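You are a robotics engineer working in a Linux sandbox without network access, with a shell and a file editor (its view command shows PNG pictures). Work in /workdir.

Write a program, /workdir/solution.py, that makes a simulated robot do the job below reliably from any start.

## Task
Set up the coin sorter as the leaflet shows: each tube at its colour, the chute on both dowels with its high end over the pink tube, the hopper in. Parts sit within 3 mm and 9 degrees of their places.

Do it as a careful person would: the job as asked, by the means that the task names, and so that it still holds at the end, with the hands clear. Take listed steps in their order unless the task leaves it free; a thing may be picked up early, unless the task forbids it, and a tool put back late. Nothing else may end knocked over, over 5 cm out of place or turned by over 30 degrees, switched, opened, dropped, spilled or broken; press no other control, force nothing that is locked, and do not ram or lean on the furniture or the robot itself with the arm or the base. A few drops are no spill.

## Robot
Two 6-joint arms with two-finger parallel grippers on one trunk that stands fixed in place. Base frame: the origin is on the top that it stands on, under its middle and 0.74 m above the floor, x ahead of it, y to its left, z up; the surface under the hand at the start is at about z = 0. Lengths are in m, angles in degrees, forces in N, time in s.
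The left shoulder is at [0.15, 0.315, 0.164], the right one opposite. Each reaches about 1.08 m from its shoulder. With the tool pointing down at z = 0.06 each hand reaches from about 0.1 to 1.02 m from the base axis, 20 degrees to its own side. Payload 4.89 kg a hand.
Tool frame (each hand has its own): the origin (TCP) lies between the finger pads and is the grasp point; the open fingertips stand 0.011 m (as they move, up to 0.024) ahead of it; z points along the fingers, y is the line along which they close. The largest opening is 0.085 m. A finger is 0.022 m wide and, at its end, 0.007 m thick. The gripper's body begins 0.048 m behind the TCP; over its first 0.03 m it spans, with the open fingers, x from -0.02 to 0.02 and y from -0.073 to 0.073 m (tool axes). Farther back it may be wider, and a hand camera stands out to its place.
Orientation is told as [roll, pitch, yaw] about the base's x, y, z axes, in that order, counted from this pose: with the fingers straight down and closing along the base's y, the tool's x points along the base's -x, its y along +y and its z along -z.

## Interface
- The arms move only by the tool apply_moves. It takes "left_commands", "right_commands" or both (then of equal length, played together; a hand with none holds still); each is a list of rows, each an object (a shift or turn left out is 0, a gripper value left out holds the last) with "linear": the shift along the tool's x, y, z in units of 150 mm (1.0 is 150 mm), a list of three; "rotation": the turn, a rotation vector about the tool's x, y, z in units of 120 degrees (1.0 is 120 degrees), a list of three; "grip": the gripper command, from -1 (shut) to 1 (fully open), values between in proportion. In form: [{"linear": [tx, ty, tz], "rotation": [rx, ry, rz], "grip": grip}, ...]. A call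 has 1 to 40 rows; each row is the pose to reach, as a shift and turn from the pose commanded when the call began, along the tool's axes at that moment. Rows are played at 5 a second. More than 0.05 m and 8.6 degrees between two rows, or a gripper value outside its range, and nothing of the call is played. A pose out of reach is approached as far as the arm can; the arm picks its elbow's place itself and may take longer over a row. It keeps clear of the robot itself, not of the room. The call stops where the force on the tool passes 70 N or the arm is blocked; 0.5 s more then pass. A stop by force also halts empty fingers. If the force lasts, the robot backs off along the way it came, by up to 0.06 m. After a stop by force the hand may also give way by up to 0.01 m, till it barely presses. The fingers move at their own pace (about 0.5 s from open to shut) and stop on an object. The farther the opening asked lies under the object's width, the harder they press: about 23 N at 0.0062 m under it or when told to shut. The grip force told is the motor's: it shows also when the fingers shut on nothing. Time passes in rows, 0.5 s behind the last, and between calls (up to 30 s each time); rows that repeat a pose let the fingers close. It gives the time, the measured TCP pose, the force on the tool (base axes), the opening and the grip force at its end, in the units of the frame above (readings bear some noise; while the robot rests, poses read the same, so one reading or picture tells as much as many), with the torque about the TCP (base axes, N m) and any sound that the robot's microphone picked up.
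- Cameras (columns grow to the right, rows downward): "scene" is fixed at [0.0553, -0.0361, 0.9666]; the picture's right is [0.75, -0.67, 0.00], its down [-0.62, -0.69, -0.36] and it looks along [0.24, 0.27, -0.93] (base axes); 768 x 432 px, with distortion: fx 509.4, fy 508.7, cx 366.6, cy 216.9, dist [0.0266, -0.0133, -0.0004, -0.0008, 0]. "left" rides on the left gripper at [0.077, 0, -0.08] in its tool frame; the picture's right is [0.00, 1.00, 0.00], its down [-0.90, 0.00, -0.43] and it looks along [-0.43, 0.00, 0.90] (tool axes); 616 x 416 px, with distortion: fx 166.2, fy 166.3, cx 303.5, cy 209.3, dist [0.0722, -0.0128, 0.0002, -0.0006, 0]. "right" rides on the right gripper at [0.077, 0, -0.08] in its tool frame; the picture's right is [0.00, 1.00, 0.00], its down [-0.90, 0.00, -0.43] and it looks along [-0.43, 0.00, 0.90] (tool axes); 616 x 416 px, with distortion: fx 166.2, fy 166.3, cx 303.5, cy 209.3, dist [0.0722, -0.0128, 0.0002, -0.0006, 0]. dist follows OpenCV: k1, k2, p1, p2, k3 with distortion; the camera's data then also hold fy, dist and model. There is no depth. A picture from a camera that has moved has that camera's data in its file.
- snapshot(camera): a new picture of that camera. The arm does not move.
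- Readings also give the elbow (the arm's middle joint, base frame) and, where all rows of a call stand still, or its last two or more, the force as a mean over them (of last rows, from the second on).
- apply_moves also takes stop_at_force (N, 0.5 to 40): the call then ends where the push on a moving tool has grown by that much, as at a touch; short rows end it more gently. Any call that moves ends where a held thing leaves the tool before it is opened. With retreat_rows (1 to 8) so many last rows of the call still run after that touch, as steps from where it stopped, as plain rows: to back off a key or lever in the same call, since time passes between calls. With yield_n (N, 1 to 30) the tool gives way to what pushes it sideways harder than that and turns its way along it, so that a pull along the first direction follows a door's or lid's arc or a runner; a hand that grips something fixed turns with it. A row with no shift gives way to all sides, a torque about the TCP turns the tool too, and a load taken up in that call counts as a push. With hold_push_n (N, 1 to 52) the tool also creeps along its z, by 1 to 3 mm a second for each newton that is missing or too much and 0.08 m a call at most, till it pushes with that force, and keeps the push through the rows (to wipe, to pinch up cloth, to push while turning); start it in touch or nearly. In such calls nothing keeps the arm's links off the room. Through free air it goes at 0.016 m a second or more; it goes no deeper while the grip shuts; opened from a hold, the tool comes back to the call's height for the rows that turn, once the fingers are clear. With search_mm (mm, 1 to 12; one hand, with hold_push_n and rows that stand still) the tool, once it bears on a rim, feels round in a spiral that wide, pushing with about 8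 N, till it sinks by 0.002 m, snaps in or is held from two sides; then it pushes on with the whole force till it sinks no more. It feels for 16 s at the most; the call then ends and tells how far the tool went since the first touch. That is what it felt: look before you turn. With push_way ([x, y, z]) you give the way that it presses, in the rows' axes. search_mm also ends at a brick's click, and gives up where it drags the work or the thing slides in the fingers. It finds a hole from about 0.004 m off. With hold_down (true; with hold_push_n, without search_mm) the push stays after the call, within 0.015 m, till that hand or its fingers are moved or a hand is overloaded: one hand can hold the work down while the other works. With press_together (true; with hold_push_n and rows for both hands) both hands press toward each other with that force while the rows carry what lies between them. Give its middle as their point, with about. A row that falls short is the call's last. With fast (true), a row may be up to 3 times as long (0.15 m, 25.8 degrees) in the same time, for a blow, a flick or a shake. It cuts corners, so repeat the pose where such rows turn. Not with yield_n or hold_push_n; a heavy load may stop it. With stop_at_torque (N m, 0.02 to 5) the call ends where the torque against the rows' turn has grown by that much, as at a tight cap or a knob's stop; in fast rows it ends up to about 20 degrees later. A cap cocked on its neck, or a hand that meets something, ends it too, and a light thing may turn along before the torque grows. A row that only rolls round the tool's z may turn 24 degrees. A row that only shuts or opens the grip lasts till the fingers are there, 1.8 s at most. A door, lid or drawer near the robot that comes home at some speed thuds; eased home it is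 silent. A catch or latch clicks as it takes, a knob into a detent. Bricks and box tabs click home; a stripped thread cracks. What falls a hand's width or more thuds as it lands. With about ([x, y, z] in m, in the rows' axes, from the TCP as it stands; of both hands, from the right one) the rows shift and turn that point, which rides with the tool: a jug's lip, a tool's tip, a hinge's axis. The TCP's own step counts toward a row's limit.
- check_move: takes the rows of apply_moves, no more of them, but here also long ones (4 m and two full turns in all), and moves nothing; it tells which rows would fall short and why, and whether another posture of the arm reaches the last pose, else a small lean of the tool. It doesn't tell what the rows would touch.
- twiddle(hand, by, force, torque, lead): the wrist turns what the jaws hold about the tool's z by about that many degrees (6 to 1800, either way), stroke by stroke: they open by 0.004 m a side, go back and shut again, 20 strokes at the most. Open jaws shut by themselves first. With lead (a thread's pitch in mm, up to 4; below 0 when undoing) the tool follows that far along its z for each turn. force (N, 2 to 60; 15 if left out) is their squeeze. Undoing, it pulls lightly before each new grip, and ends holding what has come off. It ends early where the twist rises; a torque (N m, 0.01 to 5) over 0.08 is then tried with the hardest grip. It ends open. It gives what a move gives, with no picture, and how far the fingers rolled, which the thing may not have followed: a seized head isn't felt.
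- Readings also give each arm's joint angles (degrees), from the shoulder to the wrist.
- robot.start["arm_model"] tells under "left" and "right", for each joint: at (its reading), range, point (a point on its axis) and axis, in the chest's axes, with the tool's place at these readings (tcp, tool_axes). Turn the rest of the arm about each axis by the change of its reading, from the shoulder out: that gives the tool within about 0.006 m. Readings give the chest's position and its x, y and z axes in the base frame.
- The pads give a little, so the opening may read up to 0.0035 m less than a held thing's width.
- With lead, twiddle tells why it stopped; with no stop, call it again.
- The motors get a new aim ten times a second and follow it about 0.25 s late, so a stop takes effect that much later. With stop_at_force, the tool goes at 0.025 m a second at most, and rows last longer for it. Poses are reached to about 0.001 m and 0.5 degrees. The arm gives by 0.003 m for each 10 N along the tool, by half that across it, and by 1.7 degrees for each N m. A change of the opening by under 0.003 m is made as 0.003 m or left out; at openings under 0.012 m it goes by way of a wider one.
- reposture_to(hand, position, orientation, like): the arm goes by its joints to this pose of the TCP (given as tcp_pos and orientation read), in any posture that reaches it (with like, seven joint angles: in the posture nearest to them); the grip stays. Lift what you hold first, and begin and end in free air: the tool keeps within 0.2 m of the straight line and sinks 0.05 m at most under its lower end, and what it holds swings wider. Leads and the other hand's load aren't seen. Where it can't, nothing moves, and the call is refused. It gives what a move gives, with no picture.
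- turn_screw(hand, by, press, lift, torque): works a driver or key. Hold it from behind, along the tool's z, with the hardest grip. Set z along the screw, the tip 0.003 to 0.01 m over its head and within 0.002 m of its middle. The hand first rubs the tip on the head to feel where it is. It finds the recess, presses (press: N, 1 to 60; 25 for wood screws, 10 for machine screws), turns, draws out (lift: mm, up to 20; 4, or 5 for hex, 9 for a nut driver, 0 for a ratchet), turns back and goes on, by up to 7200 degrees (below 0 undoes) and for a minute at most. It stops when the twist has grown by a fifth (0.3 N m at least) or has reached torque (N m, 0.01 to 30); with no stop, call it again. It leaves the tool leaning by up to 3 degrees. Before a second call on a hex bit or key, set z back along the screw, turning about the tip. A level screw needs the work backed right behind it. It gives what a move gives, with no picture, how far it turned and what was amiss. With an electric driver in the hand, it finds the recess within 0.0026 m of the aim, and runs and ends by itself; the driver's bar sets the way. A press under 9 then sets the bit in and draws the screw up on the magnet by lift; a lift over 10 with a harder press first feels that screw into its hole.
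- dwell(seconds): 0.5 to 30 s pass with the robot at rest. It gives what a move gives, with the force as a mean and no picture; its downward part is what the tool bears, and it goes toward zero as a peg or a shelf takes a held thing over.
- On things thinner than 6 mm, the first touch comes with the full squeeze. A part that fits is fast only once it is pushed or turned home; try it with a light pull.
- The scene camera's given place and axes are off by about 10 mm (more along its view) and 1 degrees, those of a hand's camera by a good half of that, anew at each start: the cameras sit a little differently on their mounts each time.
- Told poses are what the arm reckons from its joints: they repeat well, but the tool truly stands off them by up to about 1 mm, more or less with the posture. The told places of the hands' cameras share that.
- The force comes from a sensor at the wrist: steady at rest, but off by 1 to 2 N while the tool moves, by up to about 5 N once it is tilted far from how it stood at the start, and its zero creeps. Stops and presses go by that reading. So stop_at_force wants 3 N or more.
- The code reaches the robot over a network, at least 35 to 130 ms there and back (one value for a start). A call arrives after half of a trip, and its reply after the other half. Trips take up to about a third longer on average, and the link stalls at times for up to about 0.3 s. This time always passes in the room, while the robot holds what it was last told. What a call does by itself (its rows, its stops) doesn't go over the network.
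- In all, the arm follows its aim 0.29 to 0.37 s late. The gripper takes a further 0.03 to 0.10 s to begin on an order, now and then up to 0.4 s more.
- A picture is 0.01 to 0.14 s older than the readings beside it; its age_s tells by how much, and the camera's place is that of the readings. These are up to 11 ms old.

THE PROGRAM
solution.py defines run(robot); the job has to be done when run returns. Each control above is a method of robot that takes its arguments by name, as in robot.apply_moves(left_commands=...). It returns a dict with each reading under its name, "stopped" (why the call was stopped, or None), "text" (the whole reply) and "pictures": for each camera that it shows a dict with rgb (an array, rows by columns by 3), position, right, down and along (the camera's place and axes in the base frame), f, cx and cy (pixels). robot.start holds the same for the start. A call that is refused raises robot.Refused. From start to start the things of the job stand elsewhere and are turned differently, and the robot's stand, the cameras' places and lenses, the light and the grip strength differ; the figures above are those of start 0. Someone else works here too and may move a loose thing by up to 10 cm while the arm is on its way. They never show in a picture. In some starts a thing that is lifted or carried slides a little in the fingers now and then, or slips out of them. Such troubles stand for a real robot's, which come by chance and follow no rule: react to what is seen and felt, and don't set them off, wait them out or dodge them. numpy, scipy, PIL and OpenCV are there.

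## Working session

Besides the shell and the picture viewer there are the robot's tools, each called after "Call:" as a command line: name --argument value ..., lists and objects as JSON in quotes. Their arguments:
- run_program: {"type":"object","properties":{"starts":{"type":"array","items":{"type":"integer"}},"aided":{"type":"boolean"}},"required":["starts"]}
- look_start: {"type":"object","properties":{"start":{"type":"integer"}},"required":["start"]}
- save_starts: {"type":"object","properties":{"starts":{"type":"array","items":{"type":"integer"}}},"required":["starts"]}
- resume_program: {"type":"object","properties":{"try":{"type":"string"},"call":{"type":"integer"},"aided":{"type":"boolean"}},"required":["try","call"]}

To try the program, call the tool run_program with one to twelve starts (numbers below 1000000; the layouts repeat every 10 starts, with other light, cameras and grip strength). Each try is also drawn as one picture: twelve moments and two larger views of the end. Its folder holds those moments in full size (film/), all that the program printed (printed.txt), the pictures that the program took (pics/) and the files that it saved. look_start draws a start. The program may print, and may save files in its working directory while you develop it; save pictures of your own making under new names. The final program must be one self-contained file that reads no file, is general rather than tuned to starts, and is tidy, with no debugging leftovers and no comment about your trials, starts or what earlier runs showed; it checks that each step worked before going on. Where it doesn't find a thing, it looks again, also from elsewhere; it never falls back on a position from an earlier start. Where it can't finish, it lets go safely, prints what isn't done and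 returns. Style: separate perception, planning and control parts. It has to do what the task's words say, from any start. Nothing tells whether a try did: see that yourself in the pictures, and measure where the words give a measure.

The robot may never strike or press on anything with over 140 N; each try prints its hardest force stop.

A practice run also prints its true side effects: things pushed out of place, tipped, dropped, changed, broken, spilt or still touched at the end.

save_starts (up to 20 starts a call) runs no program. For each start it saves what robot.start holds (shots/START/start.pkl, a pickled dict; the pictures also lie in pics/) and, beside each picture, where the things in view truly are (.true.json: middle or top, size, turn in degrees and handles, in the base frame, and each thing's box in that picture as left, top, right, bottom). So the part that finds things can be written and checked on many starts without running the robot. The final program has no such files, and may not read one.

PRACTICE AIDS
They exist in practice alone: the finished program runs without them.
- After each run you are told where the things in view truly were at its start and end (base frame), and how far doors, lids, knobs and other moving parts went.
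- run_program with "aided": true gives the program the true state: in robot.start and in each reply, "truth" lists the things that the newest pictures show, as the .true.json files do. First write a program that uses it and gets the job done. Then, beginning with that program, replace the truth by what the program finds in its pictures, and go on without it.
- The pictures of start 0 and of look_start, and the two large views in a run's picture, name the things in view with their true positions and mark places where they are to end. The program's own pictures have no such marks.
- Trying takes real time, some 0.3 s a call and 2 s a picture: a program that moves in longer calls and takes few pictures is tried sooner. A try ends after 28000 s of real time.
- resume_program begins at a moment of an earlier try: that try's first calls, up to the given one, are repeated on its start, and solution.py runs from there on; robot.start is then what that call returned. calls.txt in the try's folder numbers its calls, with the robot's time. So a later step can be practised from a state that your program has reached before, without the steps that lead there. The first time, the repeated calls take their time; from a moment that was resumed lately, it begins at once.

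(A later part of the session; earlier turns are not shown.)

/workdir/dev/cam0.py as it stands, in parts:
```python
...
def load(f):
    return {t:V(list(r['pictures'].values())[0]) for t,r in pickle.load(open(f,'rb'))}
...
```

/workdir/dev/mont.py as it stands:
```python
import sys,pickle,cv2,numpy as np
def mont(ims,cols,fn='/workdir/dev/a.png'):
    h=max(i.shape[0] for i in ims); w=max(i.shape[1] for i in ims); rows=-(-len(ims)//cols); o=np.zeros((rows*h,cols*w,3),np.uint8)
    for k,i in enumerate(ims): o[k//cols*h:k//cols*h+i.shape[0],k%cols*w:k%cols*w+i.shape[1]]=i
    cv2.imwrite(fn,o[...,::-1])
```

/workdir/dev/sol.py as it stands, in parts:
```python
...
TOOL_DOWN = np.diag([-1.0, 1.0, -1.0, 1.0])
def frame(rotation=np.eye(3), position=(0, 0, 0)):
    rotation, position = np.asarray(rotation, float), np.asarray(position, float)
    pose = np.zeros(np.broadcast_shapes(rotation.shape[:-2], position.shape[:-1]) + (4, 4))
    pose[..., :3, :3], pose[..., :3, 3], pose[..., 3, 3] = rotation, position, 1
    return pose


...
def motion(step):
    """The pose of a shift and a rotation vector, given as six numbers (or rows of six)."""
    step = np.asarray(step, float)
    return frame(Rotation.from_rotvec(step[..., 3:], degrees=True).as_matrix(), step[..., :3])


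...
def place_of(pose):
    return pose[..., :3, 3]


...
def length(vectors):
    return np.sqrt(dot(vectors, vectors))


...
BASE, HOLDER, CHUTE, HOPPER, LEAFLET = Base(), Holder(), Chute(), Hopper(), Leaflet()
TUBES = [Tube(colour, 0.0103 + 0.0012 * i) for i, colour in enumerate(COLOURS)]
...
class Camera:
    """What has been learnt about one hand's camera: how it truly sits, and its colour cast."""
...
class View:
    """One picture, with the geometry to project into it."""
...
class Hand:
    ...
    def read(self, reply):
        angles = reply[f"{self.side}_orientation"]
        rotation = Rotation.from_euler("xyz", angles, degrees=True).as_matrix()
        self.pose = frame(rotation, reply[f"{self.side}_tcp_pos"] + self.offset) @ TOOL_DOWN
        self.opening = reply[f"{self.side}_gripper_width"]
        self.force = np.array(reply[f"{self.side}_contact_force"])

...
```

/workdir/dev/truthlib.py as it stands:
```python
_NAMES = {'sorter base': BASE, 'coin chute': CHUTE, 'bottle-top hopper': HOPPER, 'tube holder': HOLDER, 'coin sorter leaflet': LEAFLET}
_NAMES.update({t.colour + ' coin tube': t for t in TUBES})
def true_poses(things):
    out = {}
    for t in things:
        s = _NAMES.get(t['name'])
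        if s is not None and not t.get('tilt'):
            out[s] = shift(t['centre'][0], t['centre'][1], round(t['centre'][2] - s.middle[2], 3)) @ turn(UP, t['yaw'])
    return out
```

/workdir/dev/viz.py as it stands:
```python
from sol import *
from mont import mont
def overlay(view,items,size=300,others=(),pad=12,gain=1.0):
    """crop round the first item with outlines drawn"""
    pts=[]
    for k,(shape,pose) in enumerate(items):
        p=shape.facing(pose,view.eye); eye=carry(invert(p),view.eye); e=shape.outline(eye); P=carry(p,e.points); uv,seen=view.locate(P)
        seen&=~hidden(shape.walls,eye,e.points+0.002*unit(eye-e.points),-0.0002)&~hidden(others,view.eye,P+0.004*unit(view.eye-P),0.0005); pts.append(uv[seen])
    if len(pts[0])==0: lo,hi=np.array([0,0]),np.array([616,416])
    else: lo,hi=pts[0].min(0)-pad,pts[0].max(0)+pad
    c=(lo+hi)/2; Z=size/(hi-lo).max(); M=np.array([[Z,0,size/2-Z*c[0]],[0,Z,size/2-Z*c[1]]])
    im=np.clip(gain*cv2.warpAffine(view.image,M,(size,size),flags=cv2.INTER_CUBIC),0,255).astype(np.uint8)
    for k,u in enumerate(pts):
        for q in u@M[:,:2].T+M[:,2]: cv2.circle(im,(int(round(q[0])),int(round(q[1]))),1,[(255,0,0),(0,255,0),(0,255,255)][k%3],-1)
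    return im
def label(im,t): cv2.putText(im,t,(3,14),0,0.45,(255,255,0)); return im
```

```bash
cd /workdir && tail -n +13 runs/013_start2/trace.txt | cut -c1-170 | head -130
```

```text
purple tube
   approach purple tube right cost 0.9 tilt 0/0 seat 12s
   [51] find purple tube 1 False c0.81 s0.37 m0.54 err -1.0 0.6 0.0 tilt 180.0/0 0.3s
   [51] confirm purple tube True c0.76 s0.38 m0.51 err -0.5 0.2 -0.5
   [53] t130 right {'stop_at_force': 5} [0.1579, 0.2223, 0.0546] F [-0.4, -0.6, 0.6] w 0.046  []
   [54] confirm purple tube True c0.77 s0.48 m0.60 err -0.7 0.4 -0.3
   [58] held purple tube c0.73 s0.63 m0.68 err -1.0 0.3 0.4 tilt 1.5/1 slid [ 1.6 -0.8 -1.3]
   [61] held purple tube c0.73 s0.46 m0.56 err -1.4 0.8 0.5 tilt 0.3/1 slid [-0.1  0.1  0.1]
   [61] confirm base True c0.95 s0.77 m1.01 err -0.7 0.6 -0.2 yaw -0.37
   [63] held purple tube c0.74 s0.49 m0.59 err -0.9 0.0 0.7 tilt 0.2/1 slid [ 0.   0.  -0.4]
   [63] confirm base True c0.95 s0.69 m0.94 err -0.6 0.5 -0.3 yaw -0.36
   off [ 0.09 -0.1   0.   -0.01  0.23  0.19]
   [64] t146 right {'stop_at_force': 4} [0.3938, 0.105, 0.0727] F [-0.2, -0.3, 0.9] w 0.0296 stopped in row 15 (right hand): the force on the tool change []
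   first touch 0.6
   [67] find purple tube 1 False c0.69 s0.22 m0.36 err 0.2 -3.0 -13.0 0.4s
   [67] confirm purple tube True c0.70 s0.33 m0.44 err -0.9 1.0 -0.2
blue tube
   approach blue tube right cost 0.8 tilt 0/0 seat 3s
   [71] confirm blue tube True c0.78 s0.56 m0.67 err -0.6 0.5 -0.5
   [73] t161 right {'stop_at_force': 5} [0.1273, 0.0765, 0.0548] F [-0.1, -0.5, 1.0] w 0.0432  []
   [74] confirm blue tube True c0.79 s0.54 m0.66 err -1.1 0.7 -0.2
   [78] held blue tube c0.72 s0.68 m0.71 err -0.3 0.3 0.9 tilt 1.3/0 slid [ 0.7 -0.5 -1.5]
   [81] held blue tube c0.75 s0.53 m0.62 err -0.6 0.8 0.7 tilt 0.3/1 slid [ 0.1 -0.1  0.4]
   [81] confirm base True c0.86 s0.77 m0.93 err -0.7 0.6 -0.3 yaw -0.42
   [83] held blue tube c0.70 s0.56 m0.61 err -0.8 0.1 0.3 tilt 0.4/1 slid [ 0.1 -0.1 -0.1]
   [83] confirm base True c0.87 s0.71 m0.88 err -0.6 0.6 -0.2 yaw -0.40
   off [ 0.14 -0.27  0.   -0.24 -0.3   0.09]
   [84] t177 right {'stop_at_force': 4} [0.3824, 0.1402, 0.0732] F [-0.1, -0.5, 1.4] w 0.0276 stopped in row 15 (right hand): the force on the tool change []
   first touch 1.0
   [87] find blue tube 1 False c0.74 s0.23 m0.39 err -0.5 -3.5 -13.0 0.3s
   [87] confirm blue tube True c0.77 s0.35 m0.50 err -1.2 1.0 -0.1
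green tube
   approach green tube right cost 0.6 tilt 0/0 seat 3s
   [91] confirm green tube True c0.86 s0.57 m0.75 err -0.9 0.2 -0.5
   [93] t192 right {'stop_at_force': 5} [0.2271, 0.3399, 0.0543] F [-0.6, 0.1, 0.6] w 0.0416  []
   [94] confirm green tube True c0.74 s0.55 m0.63 err -1.0 0.5 -0.3
   [98] held green tube c0.69 s0.69 m0.68 err -0.8 0.3 0.4 tilt 1.3/0 slid [ 1.  -1.  -1.1]
   [101] held green tube c0.75 s0.52 m0.61 err -0.8 0.9 1.0 tilt 0.0/1 slid [ 0.2 -0.2  0.1]
   [101] confirm base True c0.78 s0.70 m0.78 err -0.6 0.6 -0.3 yaw -0.35
   [103] held green tube c0.72 s0.62 m0.66 err -0.8 0.6 0.7 tilt 0.1/1 slid [-0.   0.1 -0.1]
   [103] confirm base True c0.77 s0.69 m0.77 err -0.7 0.7 0.1 yaw -0.38
   off [ 0.02 -0.17  0.   -0.05  0.01 -0.24]
   [104] t207 right {'stop_at_force': 4} [0.3713, 0.1744, 0.0729] F [-0.8, 0.2, 1.0] w 0.0252 stopped in row 15 (right hand): the force on the tool change []
   first touch 0.8
   [107] find green tube 1 False c0.76 s0.23 m0.40 err -0.0 -4.2 -13.0 0.3s
   [107] confirm green tube True c0.78 s0.33 m0.49 err -1.0 0.4 0.1
yellow tube
   approach yellow tube right cost 0.3 tilt 0/0 seat 3s
   [111] confirm yellow tube True c0.89 s0.47 m0.68 err -0.3 -0.1 -0.5
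   [113] t222 right {'stop_at_force': 5} [0.2136, 0.0028, 0.054] F [0.4, 0.0, 1.2] w 0.038  []
   [114] confirm yellow tube True c0.71 s0.53 m0.59 err -0.4 0.1 -0.2
   [117] t226 right {} [0.2133, 0.0022, 0.1071] F [-0.6, -0.2, -0.2] w 0.0 stopped in row 6 (right hand): the held thing left the tool; []
Trouble: the yellow tube slipped out of the fingers.
   [122] find yellow tube 1 True c0.92 s0.37 m0.61 err -1.1 -0.2 -0.0 tilt 180.0/0 0.3s
   [149] calibrate True [-1.7 -0.8  3.3 -0.4  0.3 -0.1] err 0.1 -0.4 0.4 yaw -0.26 [0.66 0.64 0.5  0.57 0.61 0.66]
   approach yellow tube left cost 9.9 tilt 45/45 RELAY 37s
   [154] find yellow tube 1 True c0.82 s0.31 m0.51 err -0.0 -1.0 0.0 0.3s
   [154] confirm yellow tube True c0.82 s0.31 m0.51 err -0.0 -1.0 0.0
   approach yellow tube left cost 0.5 tilt 0/0 seat 3s
   [158] confirm yellow tube True c0.74 s0.50 m0.59 err -0.1 -0.6 -0.0
   [160] t314 left {'stop_at_force': 5} [0.214, 0.003, 0.0547] F [-0.3, 0.0, 1.3] w 0.0392  []
   [161] find yellow tube 1 False c0.86 s0.20 m0.43 err 9.8 -9.7 -18.5 tilt 90.0/0 0.3s
   [161] confirm yellow tube True c0.72 s0.45 m0.53 err -0.1 -0.6 0.2
   [165] held yellow tube c0.66 s0.58 m0.58 err 0.1 -0.4 1.1 tilt 1.3/0 slid [ 0.7 -1.4 -1.3]
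   [168] held yellow tube c0.66 s0.53 m0.54 err 0.4 0.3 1.2 tilt 0.6/2 slid [ 0.3 -0.3  0.2]
   [168] confirm base True c0.77 s0.56 m0.66 err 0.3 -0.5 0.3 yaw -0.34
   [170] held yellow tube c0.66 s0.57 m0.57 err -0.7 -0.5 1.5 tilt 0.4/1 slid [-0.1  0.1 -0.1]
   [170] confirm base True c0.70 s0.61 m0.64 err 0.1 -0.1 0.4 yaw -0.26
   off [-0.49 -0.23 -0.01 -0.22 -0.34 -0.33]
   [172] held yellow tube c0.66 s0.58 m0.57 err -0.2 0.2 1.8 tilt 0.1/1 slid [ 0.  -0.  -0.1]
   [172] confirm base True c0.71 s0.61 m0.64 err -0.0 -0.2 0.7 yaw -0.29
   off [-0.12  0.73 -0.    0.05  0.05  0.15]
   [174] held yellow tube c0.66 s0.57 m0.57 err -0.2 0.1 1.8 tilt 0.1/1 slid [-0.  0.  0.]
   [174] confirm base True c0.71 s0.62 m0.65 err -0.1 -0.2 0.8 yaw -0.30
   off [-0.14  0.77 -0.    0.07  0.1   0.13]
   [175] t333 left {'stop_at_force': 4} [0.3601, 0.2088, 0.0734] F [-0.4, 0.7, 1.3] w 0.0228 stopped in row 14 (left hand): the force on the tool changed []
   first touch 1.1
   [178] find yellow tube 1 False c0.80 s0.29 m0.47 err 1.6 -5.1 -13.0 0.2s
   [178] confirm yellow tube True c0.80 s0.39 m0.55 err 0.0 -0.1 0.7
pink tube
   approach pink tube left cost 0.8 tilt 0/0 seat 2s
   [182] confirm pink tube True c0.83 s0.50 m0.67 err -0.5 -0.6 -0.5
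   [184] t347 left {'stop_at_force': 5} [0.1239, 0.1609, 0.0545] F [-0.1, 1.0, 1.6] w 0.0388  []
   [185] confirm pink tube True c0.86 s0.40 m0.60 err -0.4 -0.7 -0.2
   [189] held pink tube c0.77 s0.59 m0.69 err 0.7 -0.0 1.2 tilt 1.4/0 slid [ 1.4 -1.9 -1.3]
   [192] held pink tube c0.67 s0.52 m0.55 err 0.1 -0.4 0.9 tilt 0.4/2 slid [-0.2  0.3  0.2]
   [192] confirm base True c0.72 s0.66 m0.69 err 0.4 -0.4 0.6 yaw -0.24
   [194] held pink tube c0.69 s0.56 m0.60 err -0.4 -0.0 1.4 tilt 0.4/1 slid [ 0.6 -0.7 -0.3]
   [194] find base 1 False c0.65 s0.34 m0.42 err 0.4 -0.3 0.3 yaw -0.25 1.1s
   [194] confirm base True c0.65 s0.51 m0.53 err 0.3 -0.3 0.7 yaw -0.30
   off [ 0.82  0.26  0.02 -0.05 -0.28  0.13]
   [196] held pink tube c0.68 s0.56 m0.59 err 0.2 0.2 1.5 tilt 0.2/1 slid [-0.2  0.2  0. ]
   [196] find base 1 False c0.64 s0.37 m0.43 err 0.3 -0.1 0.4 yaw -0.26 1.1s
   [196] confirm base True c0.64 s0.54 m0.54 err 0.2 -0.1 0.8 yaw -0.30
   off [-0.42  0.78 -0.01  0.09  0.06 -0.24]
   [198] held pink tube c0.70 s0.55 m0.59 err -0.4 0.1 1.4 tilt 0.3/1 slid [ 0.2 -0.3 -0.2]
   [198] find base 1 False c0.63 s0.36 m0.42 err 0.4 -0.1 0.1 yaw -0.23 1.2s
   [198] confirm base True c0.64 s0.50 m0.51 err 0.4 -0.1 0.6 yaw -0.27
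   off [ 0.69  0.27  0.02  0.09 -0.11 -0.2 ]
   [199] t368 left {'stop_at_force': 4} [0.3497, 0.2424, 0.0727] F [-1.1, 0.5, 0.8] w 0.02 stopped in row 14 (left hand): the force on the tool changed []
   first touch 1.4
   [202] find pink tube 1 False c0.81 s0.33 m0.51 err 1.9 -4.8 -13.0 0.3s
   [202] confirm pink tube True c0.80 s0.36 m0.53 err 0.0 0.1 0.5
chute
   approach chute left cost 3.6 tilt 15/15 seat 3s
   [206] find chute 1 False c0.56 s0.07 m0.20 err -11.8 -95.1 -23.0 yaw -69.20 tilt 90.0/0 1.6s
   [206] confirm chute True c0.52 s0.61 m0.48 err -0.4 -0.0 -0.7 yaw 0.28
   [208] t384 left {'stop_at_force': 5} [0.3021, 0.4633, 0.0398] F [-0.6, 0.2, 0.5] w 0.0588  []
   [209] find chute 1 False c0.58 s0.04 m0.20 err 116.7 -25.2 -23.0 yaw 24.23 tilt 90.0/0 1.6s
   [209] confirm chute True c0.49 s0.47 m0.38 err -0.5 -0.2 -0.5 yaw 0.25
   [213] held chute c0.44 s0.55 m0.37 err -0.5 -0.3 -0.6 yaw 0.41 slid [0.  0.4 0.1]
   [217] held chute c0.55 s0.18 m0.26 err 0.3 -2.1 1.4 yaw 0.40 tilt 0.2/3 slid [-0. -0.  0.]
   [217] find base 1 False c0.46 s0.10 m0.18 err -141.9 90.9 0.0 yaw -176.77 0.5s
   [217] confirm base False c0.38 s0.00 m0.11 err 0.4 -0.1 0.6 yaw -0.27
Trouble: the base is not where it was.
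   [222] find base 1 False c0.53 s0.05 m0.18 err -40.3 -89.9 -0.0 yaw 55.79 0.8s
   [225] find base 2 False c0.47 s0.08 m0.18 err 64.7 -158.7 -0.0 yaw 7.78 1.7s
   [229] find base 2 False c0.55 s0.27 m0.31 err -0.0 -0.2 0.2 yaw -0.24 2.2s
   [233] find base 2 False c0.53 s0.30 m0.32 err 0.0 -0.2 0.2 yaw -0.24 1.8s
   [236] find base 2 True c0.55 s0.37 m0.37 err -0.2 0.2 0.8 yaw -0.19 1.8s
   approach chute left cost 0.0 tilt 0/0 seat 4s
   [240] held chute c0.28 s0.03 m0.09 err 9.8 211.9 237.0 yaw 104.49 tilt 14.5/89 slid [-0. -0.  0.]
   [240] find chute 1 False c0.56 s0.07 m0.21 err 7.9 102.4 0.0 yaw 90.27 tilt 90.0/89 1.0s
   [240] confirm chute False c0.28 s0.03 m0.09 err 9.8 211.9 237.0 yaw 104.49 tilt 14.5/89
Trouble: the chute is not where it was.
   [244] find chute 1 False c0.56 s0.03 m0.19 err 158.4 92.3 23.0 yaw 137.23 tilt 0.0/89 1.6s
   [247] find chute 2 False c0.47 s0.05 m0.17 err 67.3 18.1 0.0 yaw 66.47 tilt 90.0/89 2.6s
   [250] find chute 2 False c0.53 s0.10 m0.21 err 1.0 24.1 -0.0 yaw 14.36 tilt 90.0/89 2.7s
   [253] find chute 2 True c0.54 s0.39 m0.37 err -1.6 -1.0 0.1 yaw -0.50 tilt 89.9/89 2.7s
Trouble: no hand can bring the chute to its place.
```

```bash
cd /workdir/dev && cat > lg.py <<'E'
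from sol import *
import pickle,glob,sys
from viz import *
exec(open('/workdir/dev/truthlib.py').read())
SH={s.name:s for s in [BASE,HOLDER,CHUTE,HOPPER,LEAFLET]+TUBES}
class Run:
    def __init__(s,name):
        s.dir=sorted(glob.glob('/workdir/runs/%s*'%name))[0]; s.start,s.log,s.notes=pickle.load(open(s.dir+'/log.pkl','rb')); s.by={n['i']+1:n for n in s.notes}
    def view(s,k,late=False):
        n=s.by[k]; cam=Camera(); m=[x for x in s.notes if x['side']==n['side']][-1] if late else n
        cam.correction=m['corr']; cam.cast=n['cast']; return View(s.log[k-1][2]['pictures'][n['side']],cam,n['opening'])
    def poses(s,k):
        "beliefs after picture k"
        later=[j for j in s.by if j>k]; return {SH[a]:b for a,b in s.by[later[0] if later else k]['poses'].items()}
    def before(s,k): return {SH[a]:b for a,b in s.by[k]['poses'].items()}
    def raw(s,k): return {_NAMES[t['name']]:t for t in s.log[k-1][2].get('truth',()) if t['name'] in _NAMES}
    def truth(s,k): return true_poses(s.log[k-1][2].get('truth',()))
    def pic(s,k): return label(np.ascontiguousarray(s.log[k-1][2]['pictures'][s.by[k]['side']]['rgb']).copy(),str(k))
if __name__=='__main__':
    r=Run(sys.argv[1]); mont([r.pic(int(k)) for k in sys.argv[2:]],3 if len(sys.argv)>6 else 2)
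E
python lg.py 013_start2 206 209 213 217 229 253
```

```text
(no output)
```

View /workdir/dev/a.png

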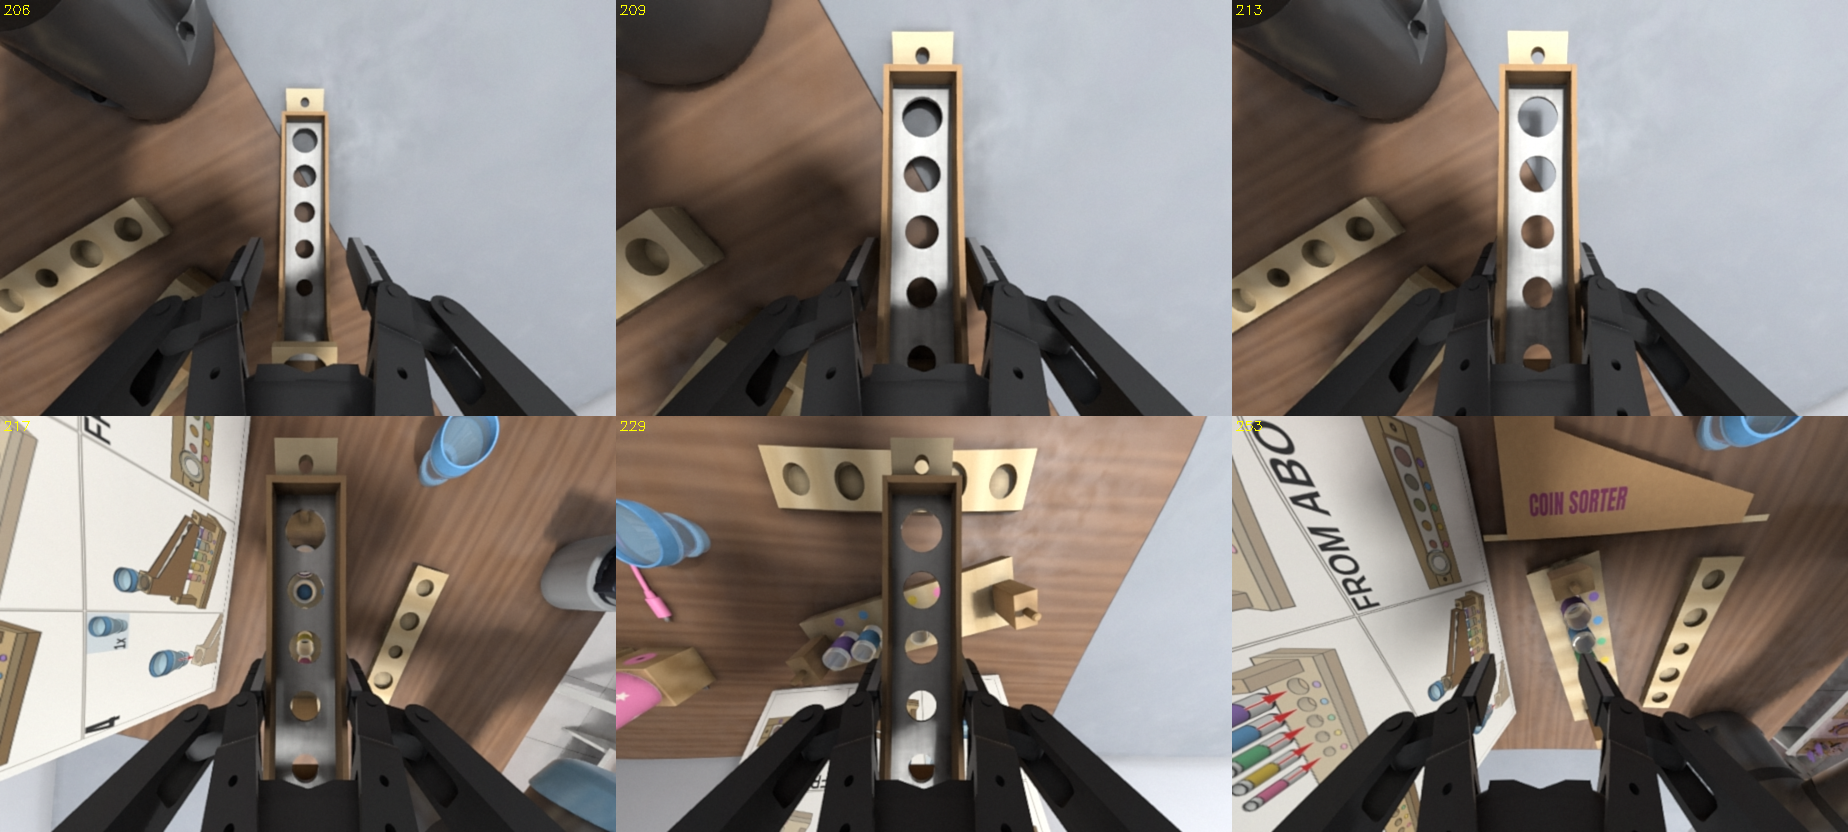

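```bash
cd /workdir/dev && cat > t6.py <<'E'
from lg import *
r=Run(sys.argv[1]); side=sys.argv[2]; a,b=int(sys.argv[3]),int(sys.argv[4])
def meas(rep): return frame(Rotation.from_euler('xyz',rep[side+'_orientation'],degrees=True).as_matrix(),rep[side+'_tcp_pos'])@TOOL_DOWN
cmd=meas(r.start)
for i,(name,kw,rep) in enumerate(r.log):
    if name=='apply_moves' and side+'_commands' in kw:
        row=kw[side+'_commands'][-1]; st=np.r_[np.array(row.get('linear',[0,0,0]))*.15,np.array(row.get('rotation',[0,0,0]))*120]
        cmd=cmd@motion(st); m=meas(rep)
        if a<=i+1<=b: print(i+1,len(kw[side+'_commands']),'mv %.0f %.0f'%(length(st[:3])*1000,length(st[3:])),((place_of(m)-place_of(cmd))*1000).round(1),Rotation.from_matrix(m[:3,:3]@cmd[:3,:3].T).as_rotvec(degrees=True).round(2),(rep['stopped'] or '')[-45:], 'grip' in row)
        if rep['stopped']: cmd=m
E
python t6.py 013_start2 right 5 115 | cut -c1-130; python t6.py 013_start2 left 150 200 | cut -c1-130
```

```text
5 10 mv 126 0 [0.2 0.2 0.2] [-0.1  0.   0. ]  False
8 11 mv 160 0 [-0.   0.1  0.2] [-0.13  0.    0.  ]  False
11 11 mv 160 0 [-0.1 -0.  -0.3] [-0.15  0.    0.  ]  False
14 17 mv 232 73 [-0.4  0.3  0.2] [-0.05  0.16  0.25]  False
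17 17 mv 60 90 [-0.2  0.3  0.2] [-0.17 -0.07 -0.12]  False
18 17 mv 60 90 [-0.5  0.3  0.3] [ 0.02 -0.11  0.06]  False
21 19 mv 61 90 [-0.3  0.1  0.4] [-0.07 -0.07  0.07]  False
24 17 mv 0 90 [-0.5  0.1  0.1] [-0.01  0.05 -0.02]  False
25 17 mv 0 90 [-0.7  0.3  0.3] [ 0.01  0.06 -0.13]  False
28 24 mv 4 136 [-0.1  0.8  0.1] [ 0.06  0.13 -0.14]  False
29 24 mv 17 135 [-0.   0.7 -0.1] [0.07 0.01 0.1 ]  False
32 19 mv 30 91 [ 0.  -0.   0.6] [-0.   -0.09 -0.03]  False
33 19 mv 30 99 [-0.7 -0.1 -0.2] [ 0.05 -0.22  0.03]  False
36 19 mv 101 101 [0.1 0.3 0.3] [ 0.07  0.13 -0.05]  False
37 19 mv 87 99 [-0.5  0.8  0.2] [ 0.03 -0.11 -0.12]  False
40 19 mv 94 90 [0.2 0.3 0.4] [0.23 0.07 0.16]  False
43 11 mv 170 0 [-0.7  0.2 -0.8] [0.28 0.09 0.21]  False
46 12 mv 206 0 [-0.4  0.4  0.1] [ 0.13 -0.18  0.26]  False
48 1 mv 0 0 [-0.5  0.5  0.1] [ 0.13 -0.18  0.26]  True
50 19 mv 322 69 [-0.2 -0.1  0.2] [0.04 0.18 0.3 ]  False
52 3 mv 10 0 [-0.2 -0.4 -0.2] [0.05 0.24 0.34]  False
53 15 mv 55 0 [ 0.2 -0.5  0.1] [ 0.36 -0.01 -0.11]  False
55 1 mv 0 0 [ 0.1 -0.5  0.3] [-0.04 -0.37 -0.11]  True
56 1 mv 0 0 [ 0.1 -0.5  0.3] [-0.04 -0.37 -0.11]  False
57 9 mv 65 0 [-0.4  0.   0.1] [-0.04 -0.37 -0.11]  False
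60 16 mv 265 3 [-0.6  0.3  0.3] [-0.24 -0.27  0.16]  False
62 6 mv 46 0 [-0.4  0.1  0.1] [ 0.24 -0.08 -0.07]  False
64 16 mv 22 0 [-0.2  0.1  4.6] [ 0.38 -0.07 -0.29]  the row's line, as far along as the tool got False
65 1 mv 0 0 [0. 0. 0.] [ 0.  -0.   0.5]  True
66 8 mv 65 0 [-0.1  0.2  0.5] [ 0.  -0.   0.5]  False
68 1 mv 0 0 [-0.1  0.2  0.4] [-0.32 -0.31  0.5 ]  True
70 16 mv 269 69 [-0.2 -1.3  0.8] [-0.22  0.04  0.27]  False
72 3 mv 10 0 [-0.  -0.8  0.8] [-0.24  0.08  0.28]  False
73 15 mv 55 0 [ 0.1 -0.8  0.6] [-0.27  0.1   0.28]  False
75 1 mv 0 0 [ 0.4 -1.2  0.7] [-0.27  0.1   0.28]  True
76 1 mv 0 0 [ 0.4 -1.2  0.7] [-0.27  0.1   0.28]  False
77 9 mv 65 0 [ 0.2 -1.1  0.3] [-0.27  0.1   0.28]  False
80 16 mv 264 69 [-0.1  0.5 -0. ] [-0.21 -0.1   0.53]  False
82 6 mv 47 0 [-0.3  0.1 -0.4] [-0.41 -0.2   0.26]  False
84 16 mv 22 0 [-0.3  0.3  4.9] [-0.27 -0.04  0.23]  the row's line, as far along as the tool got False
85 1 mv 0 0 [0. 0. 0.] [0.1  0.03 0.  ]  True
86 8 mv 65 0 [-0.3 -0.2  0.1] [0.1  0.03 0.  ]  False
88 1 mv 0 0 [-0.3 -0.2  0. ] [0.1  0.03 0.  ]  True
90 18 mv 254 16 [-0.2 -0.2 -0.2] [-0.07  0.4   0.07]  False
92 3 mv 10 0 [ 0.2  0.  -0.1] [-0.13  0.13  0.08]  False
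93 15 mv 55 0 [-0.2 -0.1 -0.5] [-0.14  0.06  0.09]  False
95 1 mv 0 0 [-0.2 -0.1 -0.2] [-0.14  0.06  0.09]  True
96 1 mv 0 0 [-0.2 -0.1 -0.2] [-0.14  0.06  0.09]  False
97 9 mv 65 0 [ 0.1 -0.2 -0.2] [-0.14  0.06  0.09]  False
100 15 mv 221 16 [ 0.1  0.3 -0.4] [-0.11  0.18  0.28]  False
102 6 mv 47 0 [-0.3  0.2  0.2] [-0.04  0.27  0.28]  False
104 16 mv 22 0 [-0.3  0.2  4.4] [-0.15  0.21  0.35]  the row's line, as far along as the tool got False
105 1 mv 0 0 [0. 0. 0.] [ 0.   0.  -0.5]  True
106 8 mv 65 0 [ 0.4 -0.7  0.1] [ 0.   0.  -0.5]  False
108 1 mv 0 0 [ 0.4 -0.7  0. ] [ 0.   0.  -0.5]  True
110 13 mv 234 5 [-0.5  0.2 -0.6] [ 0.05 -0.16 -0.25]  False
112 3 mv 10 0 [-0.4  0.3 -0.3] [ 0.08 -0.21 -0.24]  False
113 15 mv 55 0 [-0.2  0.6 -0.8] [ 0.09 -0.26 -0.24]  False
115 1 mv 0 0 [-0.2  0.6 -0.6] [ 0.09 -0.26 -0.24]  True
150 1 mv 0 0 [ 0.2  2.  -2.4] [0.05 0.15 0.03]  True
152 22 mv 143 115 [ 0.7  1.8 -2.1] [0.09 0.29 0.15]  False
153 22 mv 110 121 [ 0.6  1.2 -2.4] [0.09 0.12 0.27]  False
155 1 mv 0 0 [ 0.6  1.2 -2.4] [0.09 0.12 0.27]  True
157 15 mv 19 52 [ 0.6  1.5 -1.8] [0.02 0.07 0.07]  False
159 3 mv 10 0 [ 0.1  1.3 -2. ] [0.03 0.05 0.05]  False
160 15 mv 55 0 [ 0.7  1.5 -2.6] [0.02 0.02 0.03]  False
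162 1 mv 0 0 [ 0.6  1.6 -2.5] [0.02 0.02 0.03]  True
163 1 mv 0 0 [ 0.6  1.6 -2.5] [0.02 0.02 0.03]  False
164 9 mv 65 0 [ 0.7  1.6 -2.2] [0.02 0.02 0.03]  False
167 21 mv 253 15 [ 0.3  1.8 -2.7] [ 0.31  0.32 -0.14]  False
169 6 mv 47 1 [-0.3  1.9 -2.2] [ 0.05 -0.02  0.3 ]  False
171 3 mv 1 1 [ 0.3  1.9 -2. ] [ 0.11 -0.02  0.06]  False
173 3 mv 0 0 [ 0.6  2.  -2.2] [0.06 0.01 0.02]  False
175 16 mv 22 0 [0.1 1.8 2.8] [ 0.11  0.05 -0.02]  the row's line, as far along as the tool got False
176 1 mv 0 0 [ 0.   0.1 -0.1] [0. 0. 0.]  True
177 8 mv 65 0 [-0.4  0.2 -0.3] [ 0.  0. -0.]  False
179 1 mv 0 0 [-0.3  0.2 -0.3] [ 0.  0. -0.]  True
181 13 mv 242 43 [ 0.3 -0.4  0.6] [0.21 0.24 0.09]  False
183 3 mv 10 0 [ 0.  -0.6  0.6] [-0.06  0.03  0.08]  False
184 15 mv 55 0 [-0.3 -0.5  0. ] [-0.08  0.02  0.06]  False
186 1 mv 0 0 [-0.3 -0.5  0.1] [-0.08  0.02  0.06]  True
187 1 mv 0 0 [-0.3 -0.5  0.1] [-0.08  0.02  0.06]  False
188 9 mv 65 0 [-0.2 -0.5 -0.1] [-0.08  0.02  0.06]  False
191 16 mv 240 43 [-0.2  0.1 -0.6] [0.11 0.21 0.01]  False
193 6 mv 47 0 [-0.2  0.6 -0.2] [ 0.03  0.03 -0.08]  False
195 3 mv 1 0 [ 0.5  0.1 -0.3] [-0.07  0.19  0.23]  False
197 3 mv 1 0 [ 0.1  0.7 -0.7] [-0.05  0.24  0.28]  False
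199 16 mv 22 0 [-0.1  0.3  5. ] [-0.23  0.22  0.3 ]  the row's line, as far along as the tool got False
200 1 mv 0 0 [ 0.   0.  -0.1] [ 0.03 -0.1  -0.  ]  True
```

```bash
cd /workdir/dev && cat > t7.py <<'E'
from lg import *
r=Run('013_start2'); ims=[]
for k,n in ((51,'purple'),(54,'purple'),(58,'purple'),(63,'purple'),(91,'green'),(94,'green'),(98,'green'),(122,'yellow'),(154,'yellow'),(185,'pink'),(189,'pink'),(202,'pink')):
    sh=SH[n+' tube']; v=r.view(k); ims.append(label(overlay(v,[(sh,r.poses(k)[sh])],380,gain=1.3),str(k)))
mont(ims,4)
E
python t7.py
```

```text
(no output)
```

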